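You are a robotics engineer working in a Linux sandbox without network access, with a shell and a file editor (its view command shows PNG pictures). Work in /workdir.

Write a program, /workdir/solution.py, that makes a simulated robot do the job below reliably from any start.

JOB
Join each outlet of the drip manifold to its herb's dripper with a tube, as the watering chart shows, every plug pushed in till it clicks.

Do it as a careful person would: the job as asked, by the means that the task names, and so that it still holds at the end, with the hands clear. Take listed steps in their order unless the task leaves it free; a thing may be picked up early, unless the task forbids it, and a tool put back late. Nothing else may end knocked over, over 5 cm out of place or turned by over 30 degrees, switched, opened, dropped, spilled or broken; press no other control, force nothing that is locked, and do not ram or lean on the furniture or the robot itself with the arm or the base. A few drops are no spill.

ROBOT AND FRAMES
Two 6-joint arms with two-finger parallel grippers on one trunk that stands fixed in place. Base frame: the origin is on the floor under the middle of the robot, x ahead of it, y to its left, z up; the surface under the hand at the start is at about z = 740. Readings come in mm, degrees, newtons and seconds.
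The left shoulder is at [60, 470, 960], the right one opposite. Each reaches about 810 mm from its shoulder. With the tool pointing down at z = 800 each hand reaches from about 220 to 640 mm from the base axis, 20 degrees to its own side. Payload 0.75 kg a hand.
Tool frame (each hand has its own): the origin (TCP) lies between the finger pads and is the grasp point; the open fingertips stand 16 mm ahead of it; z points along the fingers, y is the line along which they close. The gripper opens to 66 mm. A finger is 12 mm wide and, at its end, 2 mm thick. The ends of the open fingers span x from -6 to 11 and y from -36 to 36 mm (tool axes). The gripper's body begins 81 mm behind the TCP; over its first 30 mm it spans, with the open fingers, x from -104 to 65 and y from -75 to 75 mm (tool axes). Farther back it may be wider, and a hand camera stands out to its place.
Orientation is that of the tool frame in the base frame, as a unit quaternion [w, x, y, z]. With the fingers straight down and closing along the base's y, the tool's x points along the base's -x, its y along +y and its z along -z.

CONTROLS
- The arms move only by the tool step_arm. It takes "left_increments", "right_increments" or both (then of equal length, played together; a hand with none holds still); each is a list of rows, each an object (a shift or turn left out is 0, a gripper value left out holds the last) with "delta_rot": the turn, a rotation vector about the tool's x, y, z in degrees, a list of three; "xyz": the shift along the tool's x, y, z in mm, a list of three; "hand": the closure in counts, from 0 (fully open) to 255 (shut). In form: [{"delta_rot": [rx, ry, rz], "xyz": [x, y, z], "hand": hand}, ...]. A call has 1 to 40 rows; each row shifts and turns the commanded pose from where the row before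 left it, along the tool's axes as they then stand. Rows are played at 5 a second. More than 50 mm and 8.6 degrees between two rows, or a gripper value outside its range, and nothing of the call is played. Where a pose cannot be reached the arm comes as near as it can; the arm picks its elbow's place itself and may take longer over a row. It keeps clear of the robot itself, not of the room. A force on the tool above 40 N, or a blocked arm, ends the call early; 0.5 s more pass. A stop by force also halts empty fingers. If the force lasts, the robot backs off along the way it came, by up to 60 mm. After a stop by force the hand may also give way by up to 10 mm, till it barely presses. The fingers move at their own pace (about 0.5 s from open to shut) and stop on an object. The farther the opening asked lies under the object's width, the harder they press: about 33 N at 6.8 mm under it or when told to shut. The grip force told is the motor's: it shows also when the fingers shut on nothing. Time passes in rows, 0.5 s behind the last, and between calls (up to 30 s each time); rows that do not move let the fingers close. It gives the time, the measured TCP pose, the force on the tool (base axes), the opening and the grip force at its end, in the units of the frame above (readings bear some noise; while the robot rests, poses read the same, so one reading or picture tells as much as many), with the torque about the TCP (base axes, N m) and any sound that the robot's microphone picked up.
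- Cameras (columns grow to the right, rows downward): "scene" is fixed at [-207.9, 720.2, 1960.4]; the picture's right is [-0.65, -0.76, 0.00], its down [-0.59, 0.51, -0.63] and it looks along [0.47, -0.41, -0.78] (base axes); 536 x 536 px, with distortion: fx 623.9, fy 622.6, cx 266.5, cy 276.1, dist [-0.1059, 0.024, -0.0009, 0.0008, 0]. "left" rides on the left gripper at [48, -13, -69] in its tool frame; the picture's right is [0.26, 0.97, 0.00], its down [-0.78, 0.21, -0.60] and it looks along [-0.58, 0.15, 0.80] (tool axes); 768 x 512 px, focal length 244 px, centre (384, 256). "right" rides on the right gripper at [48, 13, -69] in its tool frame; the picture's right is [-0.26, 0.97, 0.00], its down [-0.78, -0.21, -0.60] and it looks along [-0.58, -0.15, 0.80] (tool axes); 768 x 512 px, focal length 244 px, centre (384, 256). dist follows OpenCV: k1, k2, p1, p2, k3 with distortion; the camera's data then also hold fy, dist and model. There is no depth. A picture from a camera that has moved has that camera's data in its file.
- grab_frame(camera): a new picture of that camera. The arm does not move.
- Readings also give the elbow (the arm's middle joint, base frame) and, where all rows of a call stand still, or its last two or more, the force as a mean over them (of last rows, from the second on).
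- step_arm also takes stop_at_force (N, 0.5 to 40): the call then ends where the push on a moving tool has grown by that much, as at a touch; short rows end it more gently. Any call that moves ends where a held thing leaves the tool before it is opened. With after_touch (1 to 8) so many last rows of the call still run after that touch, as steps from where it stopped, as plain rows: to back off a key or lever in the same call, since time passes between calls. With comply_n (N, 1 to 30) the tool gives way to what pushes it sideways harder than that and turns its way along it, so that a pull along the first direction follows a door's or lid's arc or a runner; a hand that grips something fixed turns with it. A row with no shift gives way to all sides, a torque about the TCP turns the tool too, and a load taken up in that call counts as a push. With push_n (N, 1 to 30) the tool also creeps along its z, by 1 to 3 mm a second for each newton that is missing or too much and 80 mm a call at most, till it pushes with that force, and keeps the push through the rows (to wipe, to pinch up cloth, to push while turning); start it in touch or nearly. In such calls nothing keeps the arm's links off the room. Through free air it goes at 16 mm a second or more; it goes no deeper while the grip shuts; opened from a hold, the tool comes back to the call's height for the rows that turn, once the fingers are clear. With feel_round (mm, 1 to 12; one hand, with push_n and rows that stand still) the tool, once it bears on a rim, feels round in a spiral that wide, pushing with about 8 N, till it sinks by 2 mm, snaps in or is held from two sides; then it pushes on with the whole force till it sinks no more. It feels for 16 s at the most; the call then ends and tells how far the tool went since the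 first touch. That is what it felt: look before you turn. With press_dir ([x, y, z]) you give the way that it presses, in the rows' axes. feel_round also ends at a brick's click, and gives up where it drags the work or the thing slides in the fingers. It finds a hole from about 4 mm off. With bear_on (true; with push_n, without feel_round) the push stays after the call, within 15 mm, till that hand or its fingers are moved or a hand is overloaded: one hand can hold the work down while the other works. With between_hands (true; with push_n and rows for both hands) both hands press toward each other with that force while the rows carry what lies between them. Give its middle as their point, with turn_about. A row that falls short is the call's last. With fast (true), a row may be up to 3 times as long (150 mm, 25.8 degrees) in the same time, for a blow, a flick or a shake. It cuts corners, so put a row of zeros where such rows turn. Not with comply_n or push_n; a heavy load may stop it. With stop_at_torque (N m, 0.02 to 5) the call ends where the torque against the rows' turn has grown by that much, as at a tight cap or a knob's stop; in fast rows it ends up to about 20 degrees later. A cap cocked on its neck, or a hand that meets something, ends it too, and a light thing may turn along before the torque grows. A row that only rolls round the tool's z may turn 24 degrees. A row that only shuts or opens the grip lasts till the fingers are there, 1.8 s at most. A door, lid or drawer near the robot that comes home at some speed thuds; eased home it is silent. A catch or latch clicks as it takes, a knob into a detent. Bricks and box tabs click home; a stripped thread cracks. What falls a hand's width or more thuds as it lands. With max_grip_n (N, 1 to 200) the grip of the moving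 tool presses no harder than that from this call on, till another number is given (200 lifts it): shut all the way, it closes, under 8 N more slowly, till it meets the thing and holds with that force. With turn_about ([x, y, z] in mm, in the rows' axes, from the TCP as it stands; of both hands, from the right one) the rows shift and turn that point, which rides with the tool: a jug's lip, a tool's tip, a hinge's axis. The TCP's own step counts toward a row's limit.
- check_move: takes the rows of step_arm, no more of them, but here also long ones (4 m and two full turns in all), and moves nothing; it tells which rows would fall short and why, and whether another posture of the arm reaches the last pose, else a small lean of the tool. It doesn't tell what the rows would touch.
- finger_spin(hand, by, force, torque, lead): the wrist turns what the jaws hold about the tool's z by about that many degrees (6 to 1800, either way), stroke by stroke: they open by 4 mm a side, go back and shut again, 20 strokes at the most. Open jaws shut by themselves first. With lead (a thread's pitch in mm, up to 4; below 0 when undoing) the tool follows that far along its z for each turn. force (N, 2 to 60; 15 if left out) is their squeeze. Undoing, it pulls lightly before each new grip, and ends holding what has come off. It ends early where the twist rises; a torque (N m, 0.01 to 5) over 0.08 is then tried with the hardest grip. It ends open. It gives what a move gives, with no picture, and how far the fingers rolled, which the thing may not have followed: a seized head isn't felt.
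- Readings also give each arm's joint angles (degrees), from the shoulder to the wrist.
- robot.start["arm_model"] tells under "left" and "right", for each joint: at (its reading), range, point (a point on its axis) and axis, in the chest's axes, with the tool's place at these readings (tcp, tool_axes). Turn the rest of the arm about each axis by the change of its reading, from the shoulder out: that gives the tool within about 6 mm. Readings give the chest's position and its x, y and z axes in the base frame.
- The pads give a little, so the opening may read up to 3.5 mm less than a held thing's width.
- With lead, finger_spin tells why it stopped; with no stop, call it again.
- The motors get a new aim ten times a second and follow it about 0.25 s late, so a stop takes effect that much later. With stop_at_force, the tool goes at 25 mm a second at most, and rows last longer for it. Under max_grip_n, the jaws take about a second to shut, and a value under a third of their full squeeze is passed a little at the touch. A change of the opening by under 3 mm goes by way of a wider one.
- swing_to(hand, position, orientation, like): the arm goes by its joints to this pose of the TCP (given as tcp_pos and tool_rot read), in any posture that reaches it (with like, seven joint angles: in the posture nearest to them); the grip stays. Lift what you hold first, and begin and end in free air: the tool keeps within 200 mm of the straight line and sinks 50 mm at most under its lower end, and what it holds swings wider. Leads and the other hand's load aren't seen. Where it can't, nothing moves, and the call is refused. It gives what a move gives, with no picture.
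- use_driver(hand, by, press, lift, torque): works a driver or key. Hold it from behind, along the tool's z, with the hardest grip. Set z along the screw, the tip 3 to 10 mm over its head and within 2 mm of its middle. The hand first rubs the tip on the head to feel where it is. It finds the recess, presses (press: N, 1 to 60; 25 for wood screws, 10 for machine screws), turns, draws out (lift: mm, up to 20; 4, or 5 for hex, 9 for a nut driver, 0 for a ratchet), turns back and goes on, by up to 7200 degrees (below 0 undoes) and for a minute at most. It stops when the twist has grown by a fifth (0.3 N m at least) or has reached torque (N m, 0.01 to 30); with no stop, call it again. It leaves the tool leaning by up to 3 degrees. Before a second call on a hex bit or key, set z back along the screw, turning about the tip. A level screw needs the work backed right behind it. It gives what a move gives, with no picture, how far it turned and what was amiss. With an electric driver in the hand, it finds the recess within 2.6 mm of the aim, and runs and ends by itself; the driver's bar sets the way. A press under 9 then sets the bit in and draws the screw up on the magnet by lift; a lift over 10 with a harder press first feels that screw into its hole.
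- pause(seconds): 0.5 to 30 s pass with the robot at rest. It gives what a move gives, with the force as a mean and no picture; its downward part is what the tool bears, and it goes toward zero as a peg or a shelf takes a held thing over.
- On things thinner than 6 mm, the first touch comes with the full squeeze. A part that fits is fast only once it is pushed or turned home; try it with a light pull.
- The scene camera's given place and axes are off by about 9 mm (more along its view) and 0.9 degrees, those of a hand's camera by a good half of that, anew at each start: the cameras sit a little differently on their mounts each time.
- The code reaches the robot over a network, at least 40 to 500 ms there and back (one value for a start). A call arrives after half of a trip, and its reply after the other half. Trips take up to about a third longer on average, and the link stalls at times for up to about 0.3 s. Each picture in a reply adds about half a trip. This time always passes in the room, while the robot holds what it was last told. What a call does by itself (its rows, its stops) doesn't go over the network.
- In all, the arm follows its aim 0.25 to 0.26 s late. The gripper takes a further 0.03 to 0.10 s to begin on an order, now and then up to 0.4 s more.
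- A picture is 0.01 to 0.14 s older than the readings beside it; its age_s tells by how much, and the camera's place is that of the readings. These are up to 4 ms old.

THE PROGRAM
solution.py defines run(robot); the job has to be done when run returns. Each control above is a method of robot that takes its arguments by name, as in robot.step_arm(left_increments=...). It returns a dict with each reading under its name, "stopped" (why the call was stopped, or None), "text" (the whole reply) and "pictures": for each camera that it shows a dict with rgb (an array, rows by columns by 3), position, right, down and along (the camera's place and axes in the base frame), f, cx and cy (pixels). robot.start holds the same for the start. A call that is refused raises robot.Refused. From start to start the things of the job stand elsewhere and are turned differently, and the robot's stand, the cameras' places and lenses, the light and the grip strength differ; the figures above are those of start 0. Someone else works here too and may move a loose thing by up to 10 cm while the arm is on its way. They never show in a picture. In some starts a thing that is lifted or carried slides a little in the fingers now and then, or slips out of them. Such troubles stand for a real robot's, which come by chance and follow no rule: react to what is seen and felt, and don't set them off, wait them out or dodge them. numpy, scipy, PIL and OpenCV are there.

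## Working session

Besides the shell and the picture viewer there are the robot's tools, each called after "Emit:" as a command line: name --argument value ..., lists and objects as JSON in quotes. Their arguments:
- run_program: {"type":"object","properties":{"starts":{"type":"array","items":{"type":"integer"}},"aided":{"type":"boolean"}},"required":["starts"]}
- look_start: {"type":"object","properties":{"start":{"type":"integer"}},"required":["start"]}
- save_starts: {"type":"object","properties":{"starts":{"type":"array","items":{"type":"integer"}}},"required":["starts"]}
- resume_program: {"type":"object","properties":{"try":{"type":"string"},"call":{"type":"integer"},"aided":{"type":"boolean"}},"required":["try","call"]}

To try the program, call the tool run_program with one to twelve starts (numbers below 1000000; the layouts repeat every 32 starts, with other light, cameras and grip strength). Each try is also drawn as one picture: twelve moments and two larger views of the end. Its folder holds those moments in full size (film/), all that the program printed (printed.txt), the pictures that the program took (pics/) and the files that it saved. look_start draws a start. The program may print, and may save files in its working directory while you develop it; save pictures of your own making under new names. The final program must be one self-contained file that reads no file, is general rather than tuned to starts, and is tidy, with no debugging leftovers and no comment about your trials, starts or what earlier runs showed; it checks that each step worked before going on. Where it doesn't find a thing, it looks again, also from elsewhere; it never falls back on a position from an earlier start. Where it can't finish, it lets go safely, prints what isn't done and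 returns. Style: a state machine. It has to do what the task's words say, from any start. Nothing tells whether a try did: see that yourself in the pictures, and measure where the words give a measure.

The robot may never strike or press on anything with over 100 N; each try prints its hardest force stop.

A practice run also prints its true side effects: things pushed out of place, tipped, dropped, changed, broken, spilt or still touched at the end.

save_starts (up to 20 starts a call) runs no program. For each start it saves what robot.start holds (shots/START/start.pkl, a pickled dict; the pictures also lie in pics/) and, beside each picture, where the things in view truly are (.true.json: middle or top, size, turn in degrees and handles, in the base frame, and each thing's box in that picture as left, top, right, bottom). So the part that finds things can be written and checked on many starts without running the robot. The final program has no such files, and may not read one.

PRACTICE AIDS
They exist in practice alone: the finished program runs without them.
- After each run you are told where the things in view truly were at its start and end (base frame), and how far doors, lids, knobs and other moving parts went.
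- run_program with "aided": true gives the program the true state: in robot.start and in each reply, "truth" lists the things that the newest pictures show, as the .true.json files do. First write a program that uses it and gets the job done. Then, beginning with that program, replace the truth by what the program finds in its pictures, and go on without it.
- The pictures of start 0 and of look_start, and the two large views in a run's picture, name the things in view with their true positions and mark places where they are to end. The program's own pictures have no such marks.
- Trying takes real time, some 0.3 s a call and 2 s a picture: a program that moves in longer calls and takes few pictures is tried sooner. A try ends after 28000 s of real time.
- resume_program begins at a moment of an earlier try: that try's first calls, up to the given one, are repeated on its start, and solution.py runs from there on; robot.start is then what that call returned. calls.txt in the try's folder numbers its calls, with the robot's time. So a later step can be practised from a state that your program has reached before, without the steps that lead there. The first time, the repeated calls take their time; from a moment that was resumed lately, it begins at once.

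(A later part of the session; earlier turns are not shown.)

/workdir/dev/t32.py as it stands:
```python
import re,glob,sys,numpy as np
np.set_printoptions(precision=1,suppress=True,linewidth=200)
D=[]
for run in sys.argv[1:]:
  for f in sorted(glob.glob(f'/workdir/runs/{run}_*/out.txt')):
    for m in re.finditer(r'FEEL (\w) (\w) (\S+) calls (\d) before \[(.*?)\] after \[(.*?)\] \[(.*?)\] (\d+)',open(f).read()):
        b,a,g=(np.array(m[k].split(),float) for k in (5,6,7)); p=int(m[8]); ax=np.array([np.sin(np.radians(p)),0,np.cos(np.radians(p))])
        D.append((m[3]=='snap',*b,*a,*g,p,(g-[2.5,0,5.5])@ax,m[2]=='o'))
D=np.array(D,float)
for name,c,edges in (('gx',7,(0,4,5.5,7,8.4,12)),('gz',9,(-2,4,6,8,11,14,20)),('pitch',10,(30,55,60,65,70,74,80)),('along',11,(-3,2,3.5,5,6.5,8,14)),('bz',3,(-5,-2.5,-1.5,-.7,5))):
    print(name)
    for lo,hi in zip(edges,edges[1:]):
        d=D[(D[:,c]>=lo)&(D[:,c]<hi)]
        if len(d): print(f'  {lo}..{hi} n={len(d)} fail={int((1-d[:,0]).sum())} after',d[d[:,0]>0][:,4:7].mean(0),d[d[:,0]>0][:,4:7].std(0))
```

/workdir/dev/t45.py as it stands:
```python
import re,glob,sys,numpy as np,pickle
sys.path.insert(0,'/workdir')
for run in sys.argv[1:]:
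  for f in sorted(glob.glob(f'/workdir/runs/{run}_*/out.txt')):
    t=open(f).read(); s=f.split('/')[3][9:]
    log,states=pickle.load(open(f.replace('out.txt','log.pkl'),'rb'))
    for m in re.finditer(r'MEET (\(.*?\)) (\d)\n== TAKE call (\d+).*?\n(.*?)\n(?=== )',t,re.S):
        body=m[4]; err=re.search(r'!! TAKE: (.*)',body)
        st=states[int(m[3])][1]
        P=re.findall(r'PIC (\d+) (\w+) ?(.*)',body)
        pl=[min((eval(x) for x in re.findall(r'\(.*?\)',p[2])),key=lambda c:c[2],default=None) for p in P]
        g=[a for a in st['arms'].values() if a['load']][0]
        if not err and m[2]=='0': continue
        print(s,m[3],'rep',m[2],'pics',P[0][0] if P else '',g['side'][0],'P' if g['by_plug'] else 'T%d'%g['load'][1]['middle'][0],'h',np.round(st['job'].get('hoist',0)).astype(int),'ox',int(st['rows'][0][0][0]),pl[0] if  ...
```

View /workdir/dev/m.png

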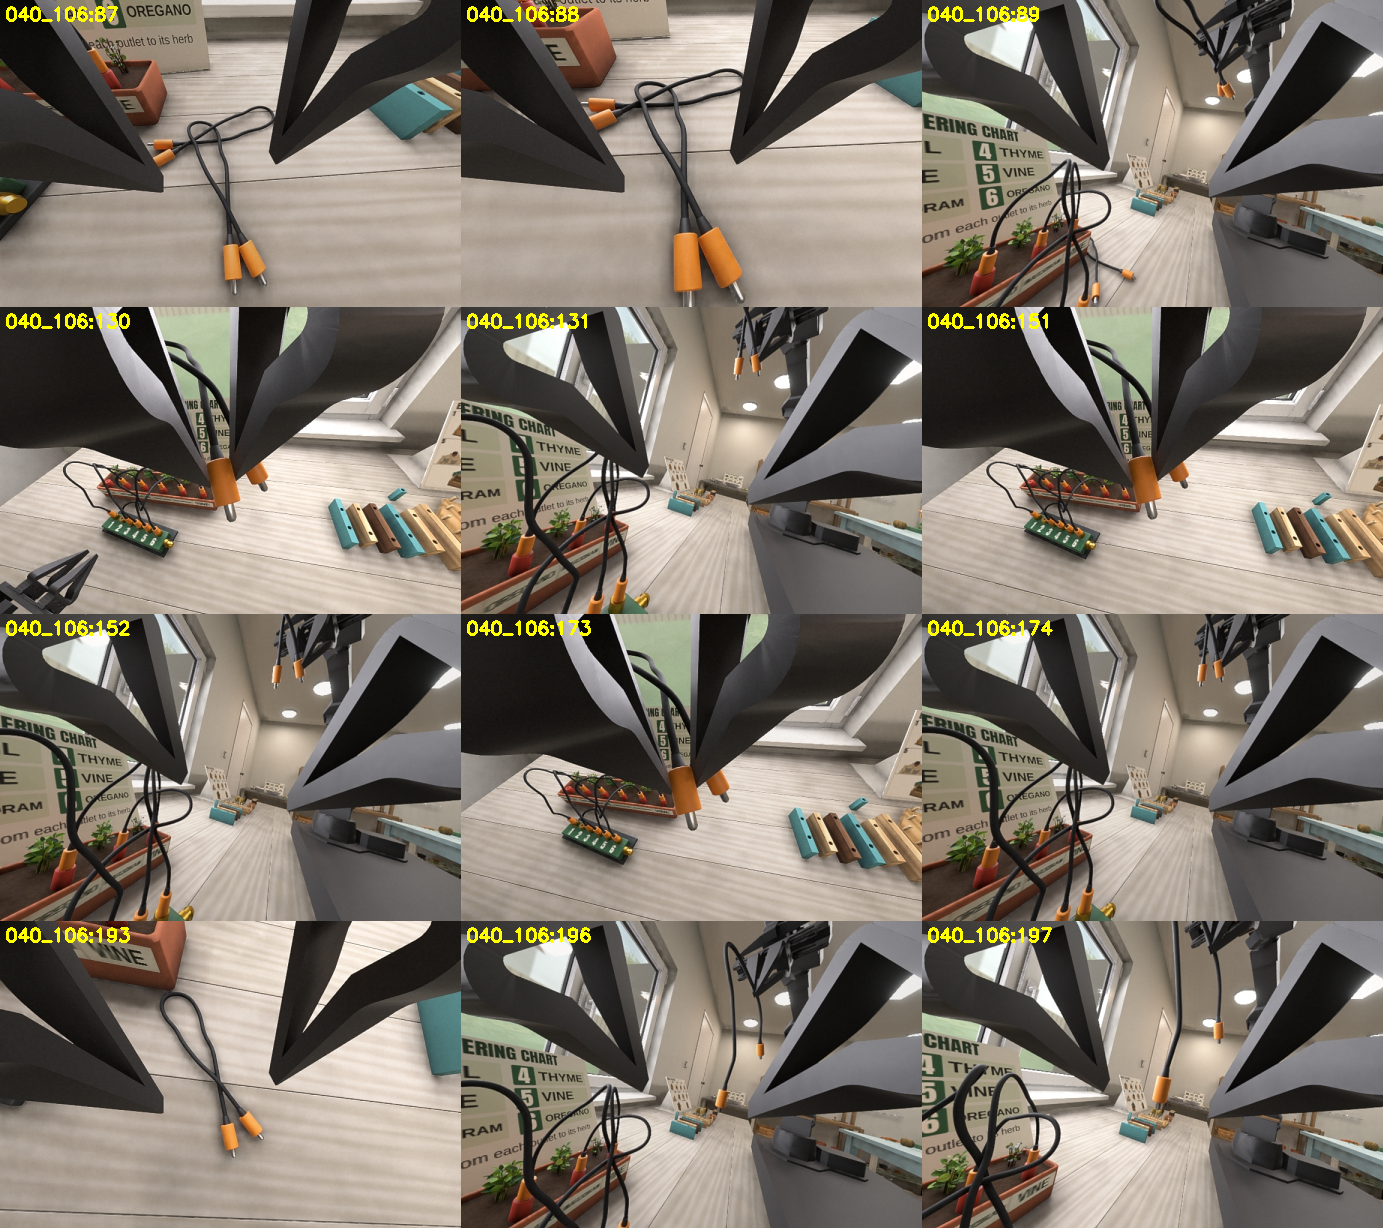

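```bash
cd /workdir/dev; grep -E 'BEAR|FEEL|!!|socket_top|plug_in_hand|^== (INSERT|UNPLUG|SWAP|LOCATE|LET_GO)' ../runs/040_start94/out.txt | cut -c1-175 | head -150; python t32.py 040 | tail -30
```

```text
    plug_in_hand [ 6.   0.1 14.3] pitch 54 q=0.72 exp [ 6.   0.  14.1] pitch 65 q=1.00
    plug_in_hand [ 4.  -0.2  6.7] pitch 66 q=0.67 exp [ 3.7 -0.   7.3] pitch 68 q=1.00
== INSERT call 59 outlet 5 real 266
    plug_in_hand [ 3.8 -0.4  6.9] pitch 67 q=0.78 exp [ 4.  -0.2  6.7] pitch 66 q=0.67
    plug_in_hand [ 3.8 -0.6  7. ] pitch 67 q=0.83 exp [ 3.8 -0.4  6.9] pitch 67 q=0.78
    socket_top [527.   56.4 819. ] moved [-0.1  0.2  0. ]
    BEAR r d 9 0.0 ---- before [1.5 0.2 4.1] after [ 1.2  0.4 -1.8] F [-2.6, -4.7, 4.9] [ 3.8 -0.6  7. ] 67 az 58
    FEEL r d snap calls 1 before [ 1.2  0.4 -1.8] after [ 3.9  0.4 -8.8] [ 3.8 -0.6  7. ] 67 az 58
== INSERT call 73 outlet 5 real 344
    plug_in_hand [ 6.1  0.1 14.6] pitch 56 q=0.72 exp [ 6.   0.1 14.3] pitch 54 q=0.72
    plug_in_hand [ 6.4  0.1 14.5] pitch 58 q=0.78 exp [ 6.1  0.1 14.6] pitch 56 q=0.72
    socket_top [426.8 -12.4 788.4] moved [-1.8  0.7 -0.6]
    BEAR l o 6 0.0 ---- before [-0.7 -0.7  0.9] after [-1.2  0.7 -2.8] F [0.0, 1.5, 2.9] [ 6.4  0.1 14.5] 58 az 2
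    FEEL l o ---- calls 1 before [-1.2  0.7 -2.8] after [-10.    4.1 -18.7] [ 6.4  0.1 14.5] 58 az 3
    BEAR l o -14 0 ---- before [-10.    4.1 -18.7] after [ -9.7   2.  -10.1] F [1.0, -2.2, -2.8] [ 6.4  0.1 14.5] 58 az 2
    BEAR l o -18 0.8 ---- before [ -9.7   2.  -10.1] after [-8.1  0.3 -2.2] F [0.4, -1.6, -1.7] [ 6.4  0.1 14.5] 58 az 2
!! INSERT: the plug has not clicked
== INSERT call 89 outlet 5 real 431
    plug_in_hand [ 5.3  0.8 15.8] pitch 70 q=0.67 exp [ 6.4  0.1 14.5] pitch 58 q=0.00
    plug_in_hand [ 5.5  0.7 15.4] pitch 71 q=0.75 exp [ 5.3  0.8 15.8] pitch 70 q=0.67
    socket_top [425.4 -12.5 788.9] moved [-3.2  0.5 -0.1]
    BEAR l o 5 0.0 ---- before [ 0.9 -0.5 -0.3] after [ 0.6  1.2 -3.4] F [0.4, 1.4, 2.0] [ 5.5  0.7 15.4] 71 az 2
    FEEL l o ---- calls 1 before [ 0.6  1.2 -3.4] after [ -4.4   4.9 -12.2] [ 5.5  0.7 15.4] 71 az 3
    BEAR l o -14 0 ---- before [ -4.4   4.9 -12.2] after [-4.2  2.6 -4.7] F [0.5, 0.0, -3.8] [ 5.5  0.7 15.4] 71 az 2
    BEAR l o -18 0.8 ---- before [-4.2  2.6 -4.7] after [-2.6  0.3  3.3] F [-0.3, -1.7, -3.0] [ 5.5  0.7 15.4] 71 az 2
!! INSERT: the plug has not clicked
== INSERT call 105 outlet 5 real 527
    plug_in_hand [ 6.   0.6 14.4] pitch 72 q=0.64 exp [ 5.5  0.7 15.4] pitch 71 q=0.00
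    plug_in_hand [ 5.5  0.5 14.8] pitch 71 q=0.69 exp [ 6.   0.6 14.4] pitch 72 q=0.64
    socket_top [427.7 -12.3 788. ] moved [-1.   0.8 -1. ]
    BEAR l o 8 0.0 ---- before [ 3.1 -1.2  2.9] after [ 2.6  0.1 -2.7] F [-0.6, 0.7, 3.4] [ 5.5  0.5 14.8] 71 az 2
    FEEL l o snap calls 1 before [ 2.6  0.1 -2.7] after [  7.6   0.9 -11.4] [ 5.5  0.5 14.8] 71 az 2
    plug_in_hand [ 7.8  0.7 16.7] pitch 62 q=0.67 exp [ 5.7 -0.  14.5] pitch 65 q=1.00
    plug_in_hand [ 4.3 -0.5  7. ] pitch 62 q=0.67 exp [ 3.3 -0.   7.5] pitch 68 q=1.00
== INSERT call 154 outlet 2 real 675
    plug_in_hand [ 4.9 -0.4  6.5] pitch 63 q=0.67 exp [ 4.3 -0.5  7. ] pitch 62 q=0.67
    plug_in_hand [ 4.9 -0.5  6.6] pitch 63 q=0.69 exp [ 4.9 -0.4  6.5] pitch 63 q=0.67
    socket_top [525.3 -14.7 819. ] moved [0.5 1.1 0. ]
    BEAR r d 8 0.0 ---- before [ 0.4 -0.   2.7] after [ 0.1  0.5 -0.7] F [-2.3, -2.9, 4.2] [ 4.9 -0.5  6.6] 63 az 58
    FEEL r d snap calls 1 before [ 0.1  0.5 -0.7] after [ 2.4  0.2 -8.7] [ 4.9 -0.5  6.6] 63 az 58
== INSERT call 168 outlet 2 real 724
    plug_in_hand [ 8.1  0.6 16.6] pitch 63 q=0.72 exp [ 7.8  0.7 16.7] pitch 62 q=0.67
    plug_in_hand [ 9.6  0.1 15.4] pitch 75 q=0.78 exp [ 8.1  0.6 16.6] pitch 63 q=0.72
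    socket_top [422.8  89.9 788.3] moved [-1.8  1.  -0.7]
    BEAR l o 6 0.0 ---- before [-0.2 -0.5  0.6] after [-0.7  0.7 -3.9] F [-0.5, 3.3, 3.3] [ 9.6  0.1 15.4] 75 az 3
    FEEL l o snap calls 1 before [-0.7  0.7 -3.9] after [  0.8   1.1 -12.2] [ 9.6  0.1 15.4] 75 az 3
!! TAKE: no hanging plug is found
!! TAKE: no hanging plug is found
!! TAKE: no hanging plug is found
!! TAKE: no hanging plug is found
== LET_GO call 252 outlet 4 real 1017
    plug_in_hand [ 3.8 -0.4  6.4] pitch 69 q=0.78 exp [ 3.8 -0.   6.2] pitch 68 q=1.00
== SWAP call 290 outlet 4 real 1136
    plug_in_hand [5.8 0.4 7.1] pitch 69 q=0.61 exp [5.9 0.  7.1] pitch 69 q=1.00
== INSERT call 311 outlet 4 real 1220
    plug_in_hand [ 4.1 -0.6  6.4] pitch 69 q=0.75 exp [ 3.8 -0.4  6.4] pitch 69 q=0.78
    plug_in_hand [ 4.1 -0.7  6.5] pitch 69 q=0.75 exp [ 4.1 -0.6  6.4] pitch 69 q=0.75
    socket_top [523.  -86.9 819.1] moved [0.5 0.9 0.1]
    BEAR r d 6 0.0 ---- before [-0.5  0.2  1.3] after [-0.2  0.1 -1.7] F [-0.7, -0.9, 4.7] [ 4.1 -0.7  6.5] 69 az 58
    FEEL r d snap calls 1 before [-0.2  0.1 -1.7] after [ 1.9 -0.1 -8.3] [ 4.1 -0.7  6.5] 69 az 58
== INSERT call 326 outlet 4 real 1292
    plug_in_hand [6.1 0.3 6.9] pitch 69 q=0.67 exp [5.8 0.4 7.1] pitch 69 q=0.61
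    plug_in_hand [6.2 0.5 6.8] pitch 70 q=0.72 exp [6.1 0.3 6.9] pitch 69 q=0.67
    socket_top [425.6  21.8 788.4] moved [-1.7  0.9 -0.6]
    BEAR l o 6 0.0 ---- before [ 0.4 -1.   1.3] after [ 0.6  1.4 -2.9] F [-0.8, 0.8, 2.6] [6.2 0.5 6.8] 70 az 3
    FEEL l o ---- calls 2 before [ 0.6  1.4 -2.9] after [-2.7  0.9 -8.1] [6.2 0.5 6.8] 70 az 1
    BEAR l o 14 0 ---- before [-2.7  0.9 -8.1] after [-2.2  1.  -8.1] F [-1.9, 4.5, 12.0] [6.2 0.5 6.8] 70 az 1
    BEAR l o 21 0 ---- before [-2.2  1.  -8.1] after [-2.   1.  -8.2] F [-4.9, 5.6, 16.2] [6.2 0.5 6.8] 70 az 1
    BEAR l o 22 0.8 ---- before [-2.   1.  -8.2] after [-1.9  0.7 -8.4] F [-4.2, 5.0, 16.1] [6.2 0.5 6.8] 70 az 1
    BEAR l o 30 0.8 ---- before [-1.9  0.7 -8.4] after [-1.5  0.7 -8.4] F [-2.9, 4.9, 19.0] [6.2 0.5 6.8] 70 az 1
    BEAR l o -14 0 ---- before [-1.7  0.5 -8.6] after [-1.4 -2.1  1.2] F [0.5, -4.2, -4.4] [6.2 0.5 6.8] 70 az 1
    BEAR l o -18 0.8 ---- before [-1.4 -2.1  1.2] after [ 0.1 -4.8  9.7] F [0.5, -2.1, -1.6] [6.2 0.5 6.8] 70 az 1
!! INSERT: the plug has not clicked
== INSERT call 347 outlet 4 real 1429
    plug_in_hand [5.5 2.  7.5] pitch 51 q=0.67 exp [6.2 0.5 6.8] pitch 70 q=0.00
    plug_in_hand [7.3 0.2 1.6] pitch 42 q=0.64 exp [5.5 2.  7.5] pitch 51 q=0.67
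    socket_top [424.3  21.  788.9] moved [-2.9  0.1 -0.1]
    BEAR l o 8 0.0 ---- before [0.3 0.  3.3] after [ 0.3  1.5 -2.9] F [-1.3, 3.2, 4.1] [7.3 0.2 1.6] 42 az 3
    FEEL l o snap calls 1 before [ 0.3  1.5 -2.9] after [  4.3   1.6 -12.3] [7.3 0.2 1.6] 42 az 3
    plug_in_hand [7.7 0.1 7.4] pitch 68 q=0.64 exp [7.6 0.  8.1] pitch 68 q=1.00
== INSERT call 393 outlet 0 real 1603
    plug_in_hand [8.2 0.2 4.9] pitch 64 q=0.64 exp [7.7 0.1 7.4] pitch 68 q=0.64
    plug_in_hand [7.9 0.3 5.7] pitch 64 q=0.67 exp [8.2 0.2 4.9] pitch 64 q=0.64
    socket_top [529.2 129.2 818.9] moved [-0.2  1.1 -0.1]
    BEAR l d 6 0.0 ---- before [ 0.5 -0.5  1. ] after [ 0.8 -1.1 -1.5] F [-2.6, 1.7, 5.9] [7.9 0.3 5.7] 64 az -62
    FEEL l d ---- calls 1 before [ 0.8 -1.1 -1.5] after [ 6.3  1.5 -8.5] [7.9 0.3 5.7] 64 az -62
    BEAR l d -14 0 ---- before [ 6.1  1.4 -8.5] after [ 5.2  1.2 -7.9] F [1.8, 0.7, -8.3] [7.9 0.3 5.7] 64 az -62
    BEAR l d -18 0.8 ---- before [ 5.2  1.2 -7.9] after [10.1  5.1 11. ] F [1.4, -0.6, -2.2] [7.9 0.3 5.7] 64 az -61
!! INSERT: the plug has not clicked
== INSERT call 407 outlet 0 real 1670
    plug_in_hand [6.2 0.6 5.9] pitch 80 q=0.67 exp [7.9 0.3 5.7] pitch 64 q=0.00
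!! INSERT: the plug does not get to its dripper as it sits in the left hand
== SWAP call 409 outlet 0 real 1677
    plug_in_hand [7.8 0.2 7. ] pitch 67 q=0.56 exp [7.7 0.  7.6] pitch 68 q=1.00
== INSERT call 434 outlet 0 real 1774
    plug_in_hand [7.8 0.2 6.5] pitch 66 q=0.61 exp [7.8 0.2 7. ] pitch 67 q=0.56
    plug_in_hand [7.7 0.2 6.5] pitch 65 q=0.61 exp [7.8 0.2 6.5] pitch 66 q=0.61
    socket_top [529.2 128.8 819. ] moved [-0.1  0.7 -0. ]
    BEAR l d 7 0.0 ---- before [0.6 0.2 2.2] after [-0.8  0.1 -2. ] F [-1.9, 1.3, 4.7] [7.7 0.2 6.5] 65 az -62
    FEEL l d snap calls 1 before [-0.8  0.1 -2. ] after [  0.4   1.7 -11.3] [7.7 0.2 6.5] 65 az -61
    plug_in_hand [5.4 0.2 7.1] pitch 61 q=0.53 exp [5.1 0.  7.2] pitch 62 q=1.00
== INSERT call 466 outlet 0 real 1941
    plug_in_hand [5.4 0.5 8.2] pitch 61 q=0.72 exp [5.4 0.2 7.1] pitch 61 q=0.53
    plug_in_hand [5.6 0.5 8.2] pitch 62 q=0.67 exp [5.4 0.5 8.2] pitch 61 q=0.72
    socket_top [420.2 158.  788.4] moved [-1.7  1.2 -0.6]
    BEAR l o 8 0.0 ---- before [ 1.1 -0.   2.9] after [ 0.2  2.4 -3.1] F [-0.5, 1.3, 3.9] [5.6 0.5 8.2] 62 az 3
    FEEL l o snap calls 1 before [ 0.2  2.4 -3.1] after [  3.1   1.4 -12.3] [5.6 0.5 8.2] 62 az 3
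    plug_in_hand [5.1 0.4 8. ] pitch 66 q=0.75 exp [5.6 0.  7.8] pitch 68 q=1.00
== INSERT call 512 outlet 3 real 2114
    plug_in_hand [6.9 0.2 4.8] pitch 68 q=0.47 exp [5.1 0.4 8. ] pitch 66 q=0.75
    plug_in_hand [6.5 0.4 5.4] pitch 70 q=0.75 exp [6.9 0.2 4.8] pitch 68 q=0.47
    socket_top [531.6 201.  819. ] moved [-0.   0.9  0. ]
    BEAR l d 7 0.0 ---- before [0.7 0.6 2.1] after [ 0.2 -0.4 -2. ] F [-1.7, 2.1, 4.6] [6.5 0.4 5.4] 70 az -61
    FEEL l d ---- calls 1 before [ 0.2 -0.4 -2. ] after [ 5.6  0.5 -8.8] [6.5 0.4 5.4] 70 az -62
    BEAR l d 14 0 ---- before [ 5.6  0.5 -8.8] after [ 6.2  0.6 -8.8] F [-4.2, 2.5, 13.3] [6.5 0.4 5.4] 70 az -62
    BEAR l d 21 0 ---- before [ 6.2  0.6 -8.8] after [ 6.7  0.7 -9.1] F [-4.8, 2.4, 18.5] [6.5 0.4 5.4] 70 az -62
    BEAR l d -14 0 ---- before [ 6.8  0.5 -9.3] after [8.6 1.3 2. ] F [0.6, -0.2, -2.9] [6.5 0.4 5.4] 70 az -62
!! INSERT: the plug has not clicked
== INSERT call 527 outlet 3 real 2232
    plug_in_hand [3.8 0.7 5.5] pitch 77 q=0.61 exp [6.5 0.4 5.4] pitch 70 q=0.00
    plug_in_hand [3.7 0.8 5.5] pitch 86 q=0.56 exp [3.8 0.7 5.5] pitch 77 q=0.61
!! INSERT: the plug does not get to its dripper as it sits in the left hand
== SWAP call 531 outlet 3 real 2254
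    plug_in_hand [5.8 0.3 5.4] pitch 53 q=0.75 exp [5.3 0.  7.9] pitch 60 q=1.00
== INSERT call 558 outlet 3 real 2371
    plug_in_hand [5.8 0.4 5.2] pitch 52 q=0.50 exp [5.8 0.3 5.4] pitch 53 q=0.75
    plug_in_hand [6.1 0.3 4.7] pitch 53 q=0.53 exp [5.8 0.4 5.2] pitch 52 q=0.50
    socket_top [531.8 200.6 819.1] moved [0.2 0.6 0.1]
    BEAR l d 6 0.0 ---- before [-0.3  0.6  1.5] after [-0.4  1.7 -2.5] F [-2.0, 2.0, 3.9] [6.1 0.3 4.7] 53 az -62
    FEEL l d snap calls 1 before [-0.4  1.7 -2.5] after [ -1.    1.1 -10.4] [6.1 0.3 4.7] 53 az -63
    plug_in_hand [7.8 0.3 7.5] pitch 62 q=0.81 exp [7.8 0.  7.5] pitch 64 q=1.00
== INSERT call 590 outlet 3 real 2580
    plug_in_hand [7.9 0.5 8.5] pitch 55 q=0.72 exp [7.8 0.3 7.5] pitch 62 q=0.81
    plug_in_hand [8.1 0.5 8.4] pitch 57 q=0.72 exp [7.9 0.5 8.5] pitch 55 q=0.72
    socket_top [424.4  55.9 788.2] moved [-1.5  1.  -0.8]
    BEAR l o 8 0.0 ---- before [ 0.8 -0.8  2.7] after [ 0.2  0.6 -2.7] F [-0.9, 2.9, 3.1] [8.1 0.5 8.4] 57 az 3
    FEEL l o ---- calls 2 before [ 0.2  0.6 -2.7] after [-13.2  -0.   -7.9] [8.1 0.5 8.4] 57 az 3
    BEAR l o -14 0 ---- before [-13.3  -0.1  -7.9] after [-12.5  -2.5   0.6] F [0.4, -0.2, 0.2] [8.1 0.5 8.4] 57 az 2
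    BEAR l o -18 0.8 ---- before [-12.5  -2.5   0.6] after [-10.2  -5.9  11.3] F [0.7, -0.5, -0.4] [8.1 0.5 8.4] 57 az 2
!! INSERT: the plug has not clicked
== INSERT call 606 outlet 3 real 2674
    plug_in_hand [ 9.3 -0.  10.6] pitch -2 q=0.56 exp [8.1 0.5 8.4] pitch 57 q=0.00
!! INSERT: the plug does not get to its outlet as it sits in the left hand
!! TAKE: the right hand does not get at the hanging plug
!! TAKE: the right hand does not get at the hanging plug
== LET_GO call 615 outlet 3 real 2733
== UNPLUG call 621 outlet 3 real 2756
    BEAR l o -14 0 ---- before [-81.8 165.3  22.1] after [-81.6 165.3  24.2] F [6.8, -3.0, -11.5] [3.5 0.  5.9] 59 az -61
    BEAR l o -18 0.8 ---- before [-81.6 165.3  24.2] after [-73.6 170.5  43.1] F [2.9, -0.6, -2.9] [3.5 0.  5.9] 59 az -60
    plug_in_hand [ 0.9  0.6 12.5] pitch 54 q=0.67 exp [3.5 0.  5.9] pitch 59 q=0.00
  4..5.5 n=48 fail=3 after [ 2.1  0.2 -9.7] [1.1 0.8 1. ]
  5.5..7 n=45 fail=4 after [  2.1   0.2 -10.7] [1.6 0.8 1.1]
  7..8.4 n=42 fail=2 after [  1.6   0.1 -10.5] [1.1 0.8 0.9]
  8.4..12 n=12 fail=1 after [  1.3   0.6 -11.4] [1.1 0.6 0.6]
gz
  -2..4 n=14 fail=0 after [  1.8   0.3 -10.2] [1.1 1.  1.5]
  4..6 n=24 fail=2 after [  2.3  -0.1 -10.1] [1.1 1.1 1.2]
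  6..8 n=55 fail=2 after [  1.8   0.1 -10.3] [1.3 0.7 1.2]
  8..11 n=34 fail=4 after [  2.2   0.3 -10.5] [1.2 0.7 0.9]
  11..14 n=10 fail=0 after [  0.8   0.2 -10.4] [0.9 0.6 0.7]
  14..20 n=17 fail=2 after [  2.2   0.5 -10.4] [1.7 0.5 0.9]
pitch
  30..55 n=5 fail=0 after [  2.8   0.8 -11.2] [2.4 0.9 0.8]
  55..60 n=13 fail=2 after [  2.5   0.5 -10.3] [0.8 0.2 1.2]
  60..65 n=34 fail=1 after [  2.2   0.1 -10.4] [0.9 0.9 1. ]
  65..70 n=49 fail=0 after [  2.  -0. -10.] [1.  0.8 1. ]
  70..74 n=39 fail=5 after [  1.5   0.2 -10.6] [1.6 0.7 1.2]
  74..80 n=14 fail=2 after [  1.5   0.4 -10.6] [1.9 0.6 0.9]
along
  -3..2 n=15 fail=0 after [ 2.7 -0.  -9.4] [0.9 0.8 1.3]
  2..3.5 n=41 fail=2 after [  1.9   0.2 -10.1] [1.2 0.9 1.1]
  3.5..5 n=47 fail=4 after [  2.    0.2 -10.5] [1.3 0.7 1.1]
  5..6.5 n=26 fail=2 after [  1.9   0.2 -10.8] [1.6 0.8 0.8]
  6.5..8 n=11 fail=1 after [  1.2   0.3 -10.5] [0.7 0.5 0.9]
  8..14 n=14 fail=1 after [  1.5   0.3 -10.6] [1.2 0.5 0.9]
bz
  -5..-2.5 n=38 fail=4 after [  2.    0.3 -11.2] [1.8 0.8 0.6]
  -2.5..-1.5 n=53 fail=1 after [  1.8   0.3 -10.6] [1.3 0.7 1. ]
  -1.5..-0.7 n=38 fail=3 after [ 2.   0.1 -9.9] [0.8 0.8 0.8]
  -0.7..5 n=25 fail=2 after [ 2.  -0.  -9.2] [1.2 0.8 1. ]
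```

```bash
cd /workdir/dev; cat src/k_poses.py
```

```text
# ------------------------------------------------------------------------------------- poses

# A view is the place of the hand, and the azimuth and pitch of its fingers.
TABLE_VIEWS = {"left": [((380, 420, 1000), -15, 2), ((490, 420, 1000), -15, 10)],
               "right": [((380, -250, 1000), 15, 2), ((490, -250, 1000), 15, 10)]}
MIDDLE_VIEWS = {"left": [((335, 130, 1020), -20, -2), ((430, 190, 1030), -35, 10)],
                "right": [((335, -20, 1020), 20, -2), ((430, -50, 1030), 35, 10)]}
ROW_VIEWS = {"left": [((470, 250, 930), -65, 35), ((410, 120, 980), -15, 16), ((440, 110, 960), -15, 40)],
             "right": [((470, -120, 930), 65, 35), ((390, 20, 950), 35, 28), ((430, 50, 960), 25, 50)]}
LABEL_VIEWS = {"left": ((370, 130, 890), -15, 55), "right": ((370, 10, 890), 15, 55)}
CHART_VIEW = ((380, 0, 960), 8, 72)
VIEW_SHIFTS = ((0, 0, 0), (-30, 35, 20), (25, -35, 25), (-45, -20, 45))


def variant(choices, attempt):
    return choices[attempt % len(choices)]


def view_pose(view, shift=(0, 0, 0)):
    place, azimuth, pitch = view
    return np.add(place, shift, dtype=float), pointing(azimuth, pitch)


def inward_pose(arm, place, azimuth, pitch):
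    """The hand at this place, turned by azimuth toward the other hand's side."""
    return arm.eased(np.array(place, float), pointing(-arm.sign * azimuth, pitch))


def shifted(pose, shift):
    return pose[0] + shift, pose[1]


def upright(grip, middle, azimuth, pitch=None):
    """The tool pose that has the held plug at this place: upright, unless a pitch is given."""
    axes = pointing(azimuth, grip.pitch if pitch is None else pitch)
    return middle - axes @ grip.middle, axes


def first_with_room(arm, poses, partner_pose=None):
    for pose in poses:
        if has_room(arm, pose, arm.opening, partner_pose):
            return pose
    raise Setback(f"the {arm.side} hand has no room for the next step")


def escort_pose(arm, partner_pose):
    """A pose that keeps the held end high, and the tube slack, while the other hand has this one."""
    azimuth = azimuth_of(partner_pose[0] - arm.shoulder)
    spans = (((120, 170), (160, 150), (200, 120), (240, 100)) if arm.by_plug else
             ((115, 220), (160, 205), (195, 185), (230, 160), (260, 120)))
    return first_with_room(arm, ((partner_pose[0] + rise * UP - back * heading(azimuth), pointing(azimuth, pitch))
                                 for back, rise in spans
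                                 for pitch in ((25, 35, 45, 15) if arm.by_plug else (45, 55, 65, 35, 25))),
                           partner_pose)


def side_by_side(lower, upper):
    """A leg that ends with both hands before the manifold, where they can pass each other."""
    return {lower: inward_pose(lower, (330, 125 * lower.sign, 1030), 45, 35),
            upper: inward_pose(upper, (310, 95 * upper.sign, 1170), 45, 35)}


def park(arm):
    """Takes the empty hand back, up and out to its own side."""
    home = inward_pose(arm, (340, 50 + 300 * arm.sign, 1030), 15, 15)
    if norm(arm.position - home[0]) > 30:
        back = shifted(arm.pose, -70 * arm.axes[:, 2])
        raised = shifted(back, max(950 - back[0][2], 0) * UP)
        arm.move(*(arm.eased(*pose) for pose in (back, raised) if pose[0][2] < 1100), home)


# ---------------------------------------------------------------------- taking over in the air

GRIP_PITCHES, TUBE_PITCH, TAKING_OPENING = (50, 56, 62, 68), 85, 44.0
LEEWAY = np.array([0, -8, 8, -17, 17])


def plug_grip(pitch):
    """A plug in the tool frame, held well, that stands upright at this pitch."""
    axis = about_y(pitch) @ UP
    return Plug(GRIP_POINT + 3.2 * axis, axis)


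def tube_grip(tail):
    """A plug in the tool frame when the fingers are about to shut on its tube, this far behind it."""
    axis = about_y(TUBE_PITCH) @ UP
    return Plug(GRIP_POINT + [0, 0, 1.5] + tail * axis, axis)


def pose_facing(arm, middle, azimuths, gap):
    """A pose from which the camera sees a hanging plug, with the fingers this far short of it."""
    return first_with_room(arm, (upright(plug_grip(pitch), middle - gap * heading(azimuth), azimuth)
                                 for pitch in (57, 45, 33) for azimuth in azimuths))


def taking_pose(plug, gap, grip, azimuth, share):
    """The pose this far short of gripping a hanging plug, which follows a share of its sideways lean."""
    side, tail = heading(azimuth + 90), (grip.middle - GRIP_POINT) @ grip.axis
    tilt = aligning(-UP, plug.axis - (1 - share) * (plug.axis @ side) * side)
    axes = tilt @ pointing(azimuth, grip.pitch)
    return plug.along(-tail) - gap * tilt @ heading(azimuth) - axes @ grip.along(-tail), axes


def way_to_take(arm, plug, grips, azimuths, least_gap=-5):
    """The grip, azimuth and share with which the hand best gets at the hanging plug."""
    shares = 0.7, 1, 0.3
    for ranks in sorted(np.ndindex(len(grips), len(azimuths), len(shares)), key=lambda r: 2 * r[0] + r[1] + r[2] / 2):
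        way = [choices[rank] for choices, rank in zip((grips, azimuths, shares), ranks)]
        if all(has_room(arm, taking_pose(plug, gap, *way), TAKING_OPENING) for gap in (least_gap, 30)):
            return way
    raise Setback(f"the {arm.side} hand does not get at the hanging plug")


def take_plug(arm, side_view, grips, azimuths):
    """Closes in on a hanging plug, watching it all the way, and grips it."""
    plug = side_view[1]
    grip, azimuth, share = way_to_take(arm, plug, grips, azimuths)
    arm.move(*(arm.eased(*taking_pose(plug, gap, grip, azimuth, share)) for gap in (80, 25)), step=15)
    plug = merged([side_view, sight_plug(arm, plug, 30)])
    arm.open_to(TAKING_OPENING)
    grip, azimuth, share = way_to_take(arm, plug, sorted(grips, key=lambda other: other is not grip),
                                       azimuth + np.array([0, 9, -9]))
    for gaps, tolerance in (((20, 0), 3), ((0,), 4), ((0,), 5), ((0,), 7)):
        arm.move(*(arm.eased(*taking_pose(plug, gap, grip, azimuth, share)) for gap in gaps), step=15)
        view = sight_plug(arm, plug, 30)
        plug, both = view[1], merged([side_view, view])
        if norm(both.middle - plug.middle) < 9:
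            plug = Plug((both.middle + plug.middle) / 2, both.axis)
        own = plug.seen_from(*arm.pose)
        if norm((own.middle - grip.middle) * [1, 0.5, 1]) < tolerance and abs(own.pitch - grip.pitch) < 2 * tolerance:
            break
    else:
        raise Setback("the plug does not come between the fingers")
    arm.open_to(0)
    arm.load, arm.by_plug = plug_in_hand(arm.look(), own.between_pads()), True
    if not arm.holds:
        raise Setback("the fingers have not shut on the plug")


def take_tube(arm, plug, tails, azimuths):
    """Grips the tube a little above this plug; where the fingers miss it, they feel farther and nearer."""
    gaps = -5, -22, 10
    way = way_to_take(arm, plug, [tube_grip(tail) for tail in tails], azimuths, min(gaps))
    arm.move(arm.eased(*taking_pose(plug, 60, *way)), step=25)
    for gap in gaps:
        arm.open_to(TAKING_OPENING)
        arm.move(taking_pose(plug, gap, *way), step=15)
        arm.open_to(0)
        arm.load, arm.by_plug = hanging_by_tube(way[0].middle[0] - PAD_MIDDLE), False
        if arm.holds:
            return
    raise Setback("the fingers have not shut on the tube")


# ---------------------------------------------------------------------------------- plugging in

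STEM_TIP, HOVER = PLUG_LENGTH / 2 + STEM_LENGTH, 2.5
PUSHES = ((14, 0), (21, 0), (22, 0.8), (30, 0.8))


def approach(arm, grip, row, number):
    """The azimuth at which the hand best pushes a plug, gripped like this, home; or None."""
    seat = row.sockets()[number] + SEAT_HEIGHT * UP
    lowest_finger_point = (finger_outline(0, 1)[0] - grip.middle) @ grip.axis
    off_the_pads = norm(np.cross(GRIP_POINT - grip.middle, grip.axis))
    if 28 < grip.pitch < 78 and lowest_finger_point < SEAT_HEIGHT - 0.5 and off_the_pads < 10.2:
        for slant in row.slants:
            azimuth = row.azimuth + 90 - arm.sign * slant
            if all(arm.reaches_easily(*upright(grip, seat + shift, azimuth))
                   for shift in (10 * heading(azimuth), 25 * UP)):
                return azimuth
    return None


def pose_over(arm, top, azimuth, height, pitch=None):
    """The pose that has the stem's tip this high over a socket's top."""
    return upright(arm.load, top + (STEM_TIP + height) * UP, azimuth, pitch)


def stem_tip(arm):
    return arm.load.carried_by(*arm.pose).along(STEM_TIP)


def hover_over(arm, point, azimuth):
    """Brings the stem's tip to rest where the shoulder can lower it onto this point.

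    The joints move in small jerks, so that can take several tries.
    """
    for height, tolerance in ((11, 0), (6, 0), *product([HOVER], (1, 1, 1.2, 1.2, 1.5, 1.5, 2, 2, 2.5, 3))):
        slope = arm.sinking() * [1, 1, 0]
        arm.move(pose_over(arm, point - (HOVER + 0.5) * slope, azimuth, height), step=6)
        tip = stem_tip(arm) - point
        miss = (tip + (tip[2] + 0.5) * slope) @ about_z(azimuth)
        if norm(miss * [0.6, 1, 0]) < tolerance:
            return
    raise Setback("the plug does not come to rest over its socket")


def feel_into_hole(arm):
    """Feels round on the socket till the stem sinks, and pushes it on.

    If the search runs out of time, a stop at the next touch ends its push.
    """
    down = arm.axes.T @ -UP
    if not play({arm: [{}] * 8}, press_dir=down.tolist(), push_n=15, feel_round=4.5)["stopped"]:
        play({arm: [{"xyz": (2 * down).tolist()}] * 10}, stop_at_force=1)


def push_home(arm, top, azimuth):
    """Sets the stem on the socket and pushes till the plug clicks; one that sticks gets harder pushes."""
    arm.heard = ""
    hover_over(arm, top, azimuth)
    arm.bear_down(arm.joints.copy(), stem_tip(arm)[2] - top[2] + 5)
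    feel_into_hole(arm)
    rest = arm.joints.copy()
    for depth, wiggle in PUSHES:
        tip = stem_tip(arm) - top
        if not arm.clicked and norm(tip[:2]) < 6.5 and -14 < tip[2] < -3:
            arm.bear_down(rest, depth, wiggle)
    arm.relax()
    if not arm.clicked:
        arm.load.quality = 0
        pull_up(arm)
        raise Setback("the plug has not clicked")


def pull_up(arm):
    """Draws the held plug up out of its socket, pulling ever harder; tells whether it has come."""
    rest, level = arm.joints.copy(), arm.position[2]
    for depth, wiggle in ((14, 0), (18, 0.8), (26, 0.8)):
        arm.bear_down(rest, -depth, wiggle)
        if arm.position[2] > level + 11:
            arm.move((arm.position + 15 * UP, arm.axes), step=10)
            return True
    arm.relax()
    return False
```

```bash
cd /workdir/dev; python t45.py 036 037 038 039 2>/dev/null | awk '{print}' | grep -B0 -A1 'no hanging' | cut -c1-150
```

```text
23 187 rep 3 pics 56 l P h 0 ox 453 (310, 61, 1178, 90) -> (310, 60, 1178, 90) 4 no hanging plug is found
23 251 rep 1 pics 75 l P h 0 ox 453 (288, -16, 906, 13) -> (298, -34, 906, 9) 9 OK
--
80 153 rep 2 pics 46 l P h [-40   0   0] ox 415 (424, 8, 936, 27) -> (424, 8, 936, 27) 4 no hanging plug is found
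80 167 rep 3 pics 50 l P h [-40   0   0] ox 415 (424, 3, 942, 33) -> (424, 3, 942, 33) 4 no hanging plug is found
84 403 rep 0 pics 103 r T50 h [0 0 0] ox 441 (307, -38, 888, 27) -> (306, -38, 888, 27) 3 the plug hangs too near the manifo
```

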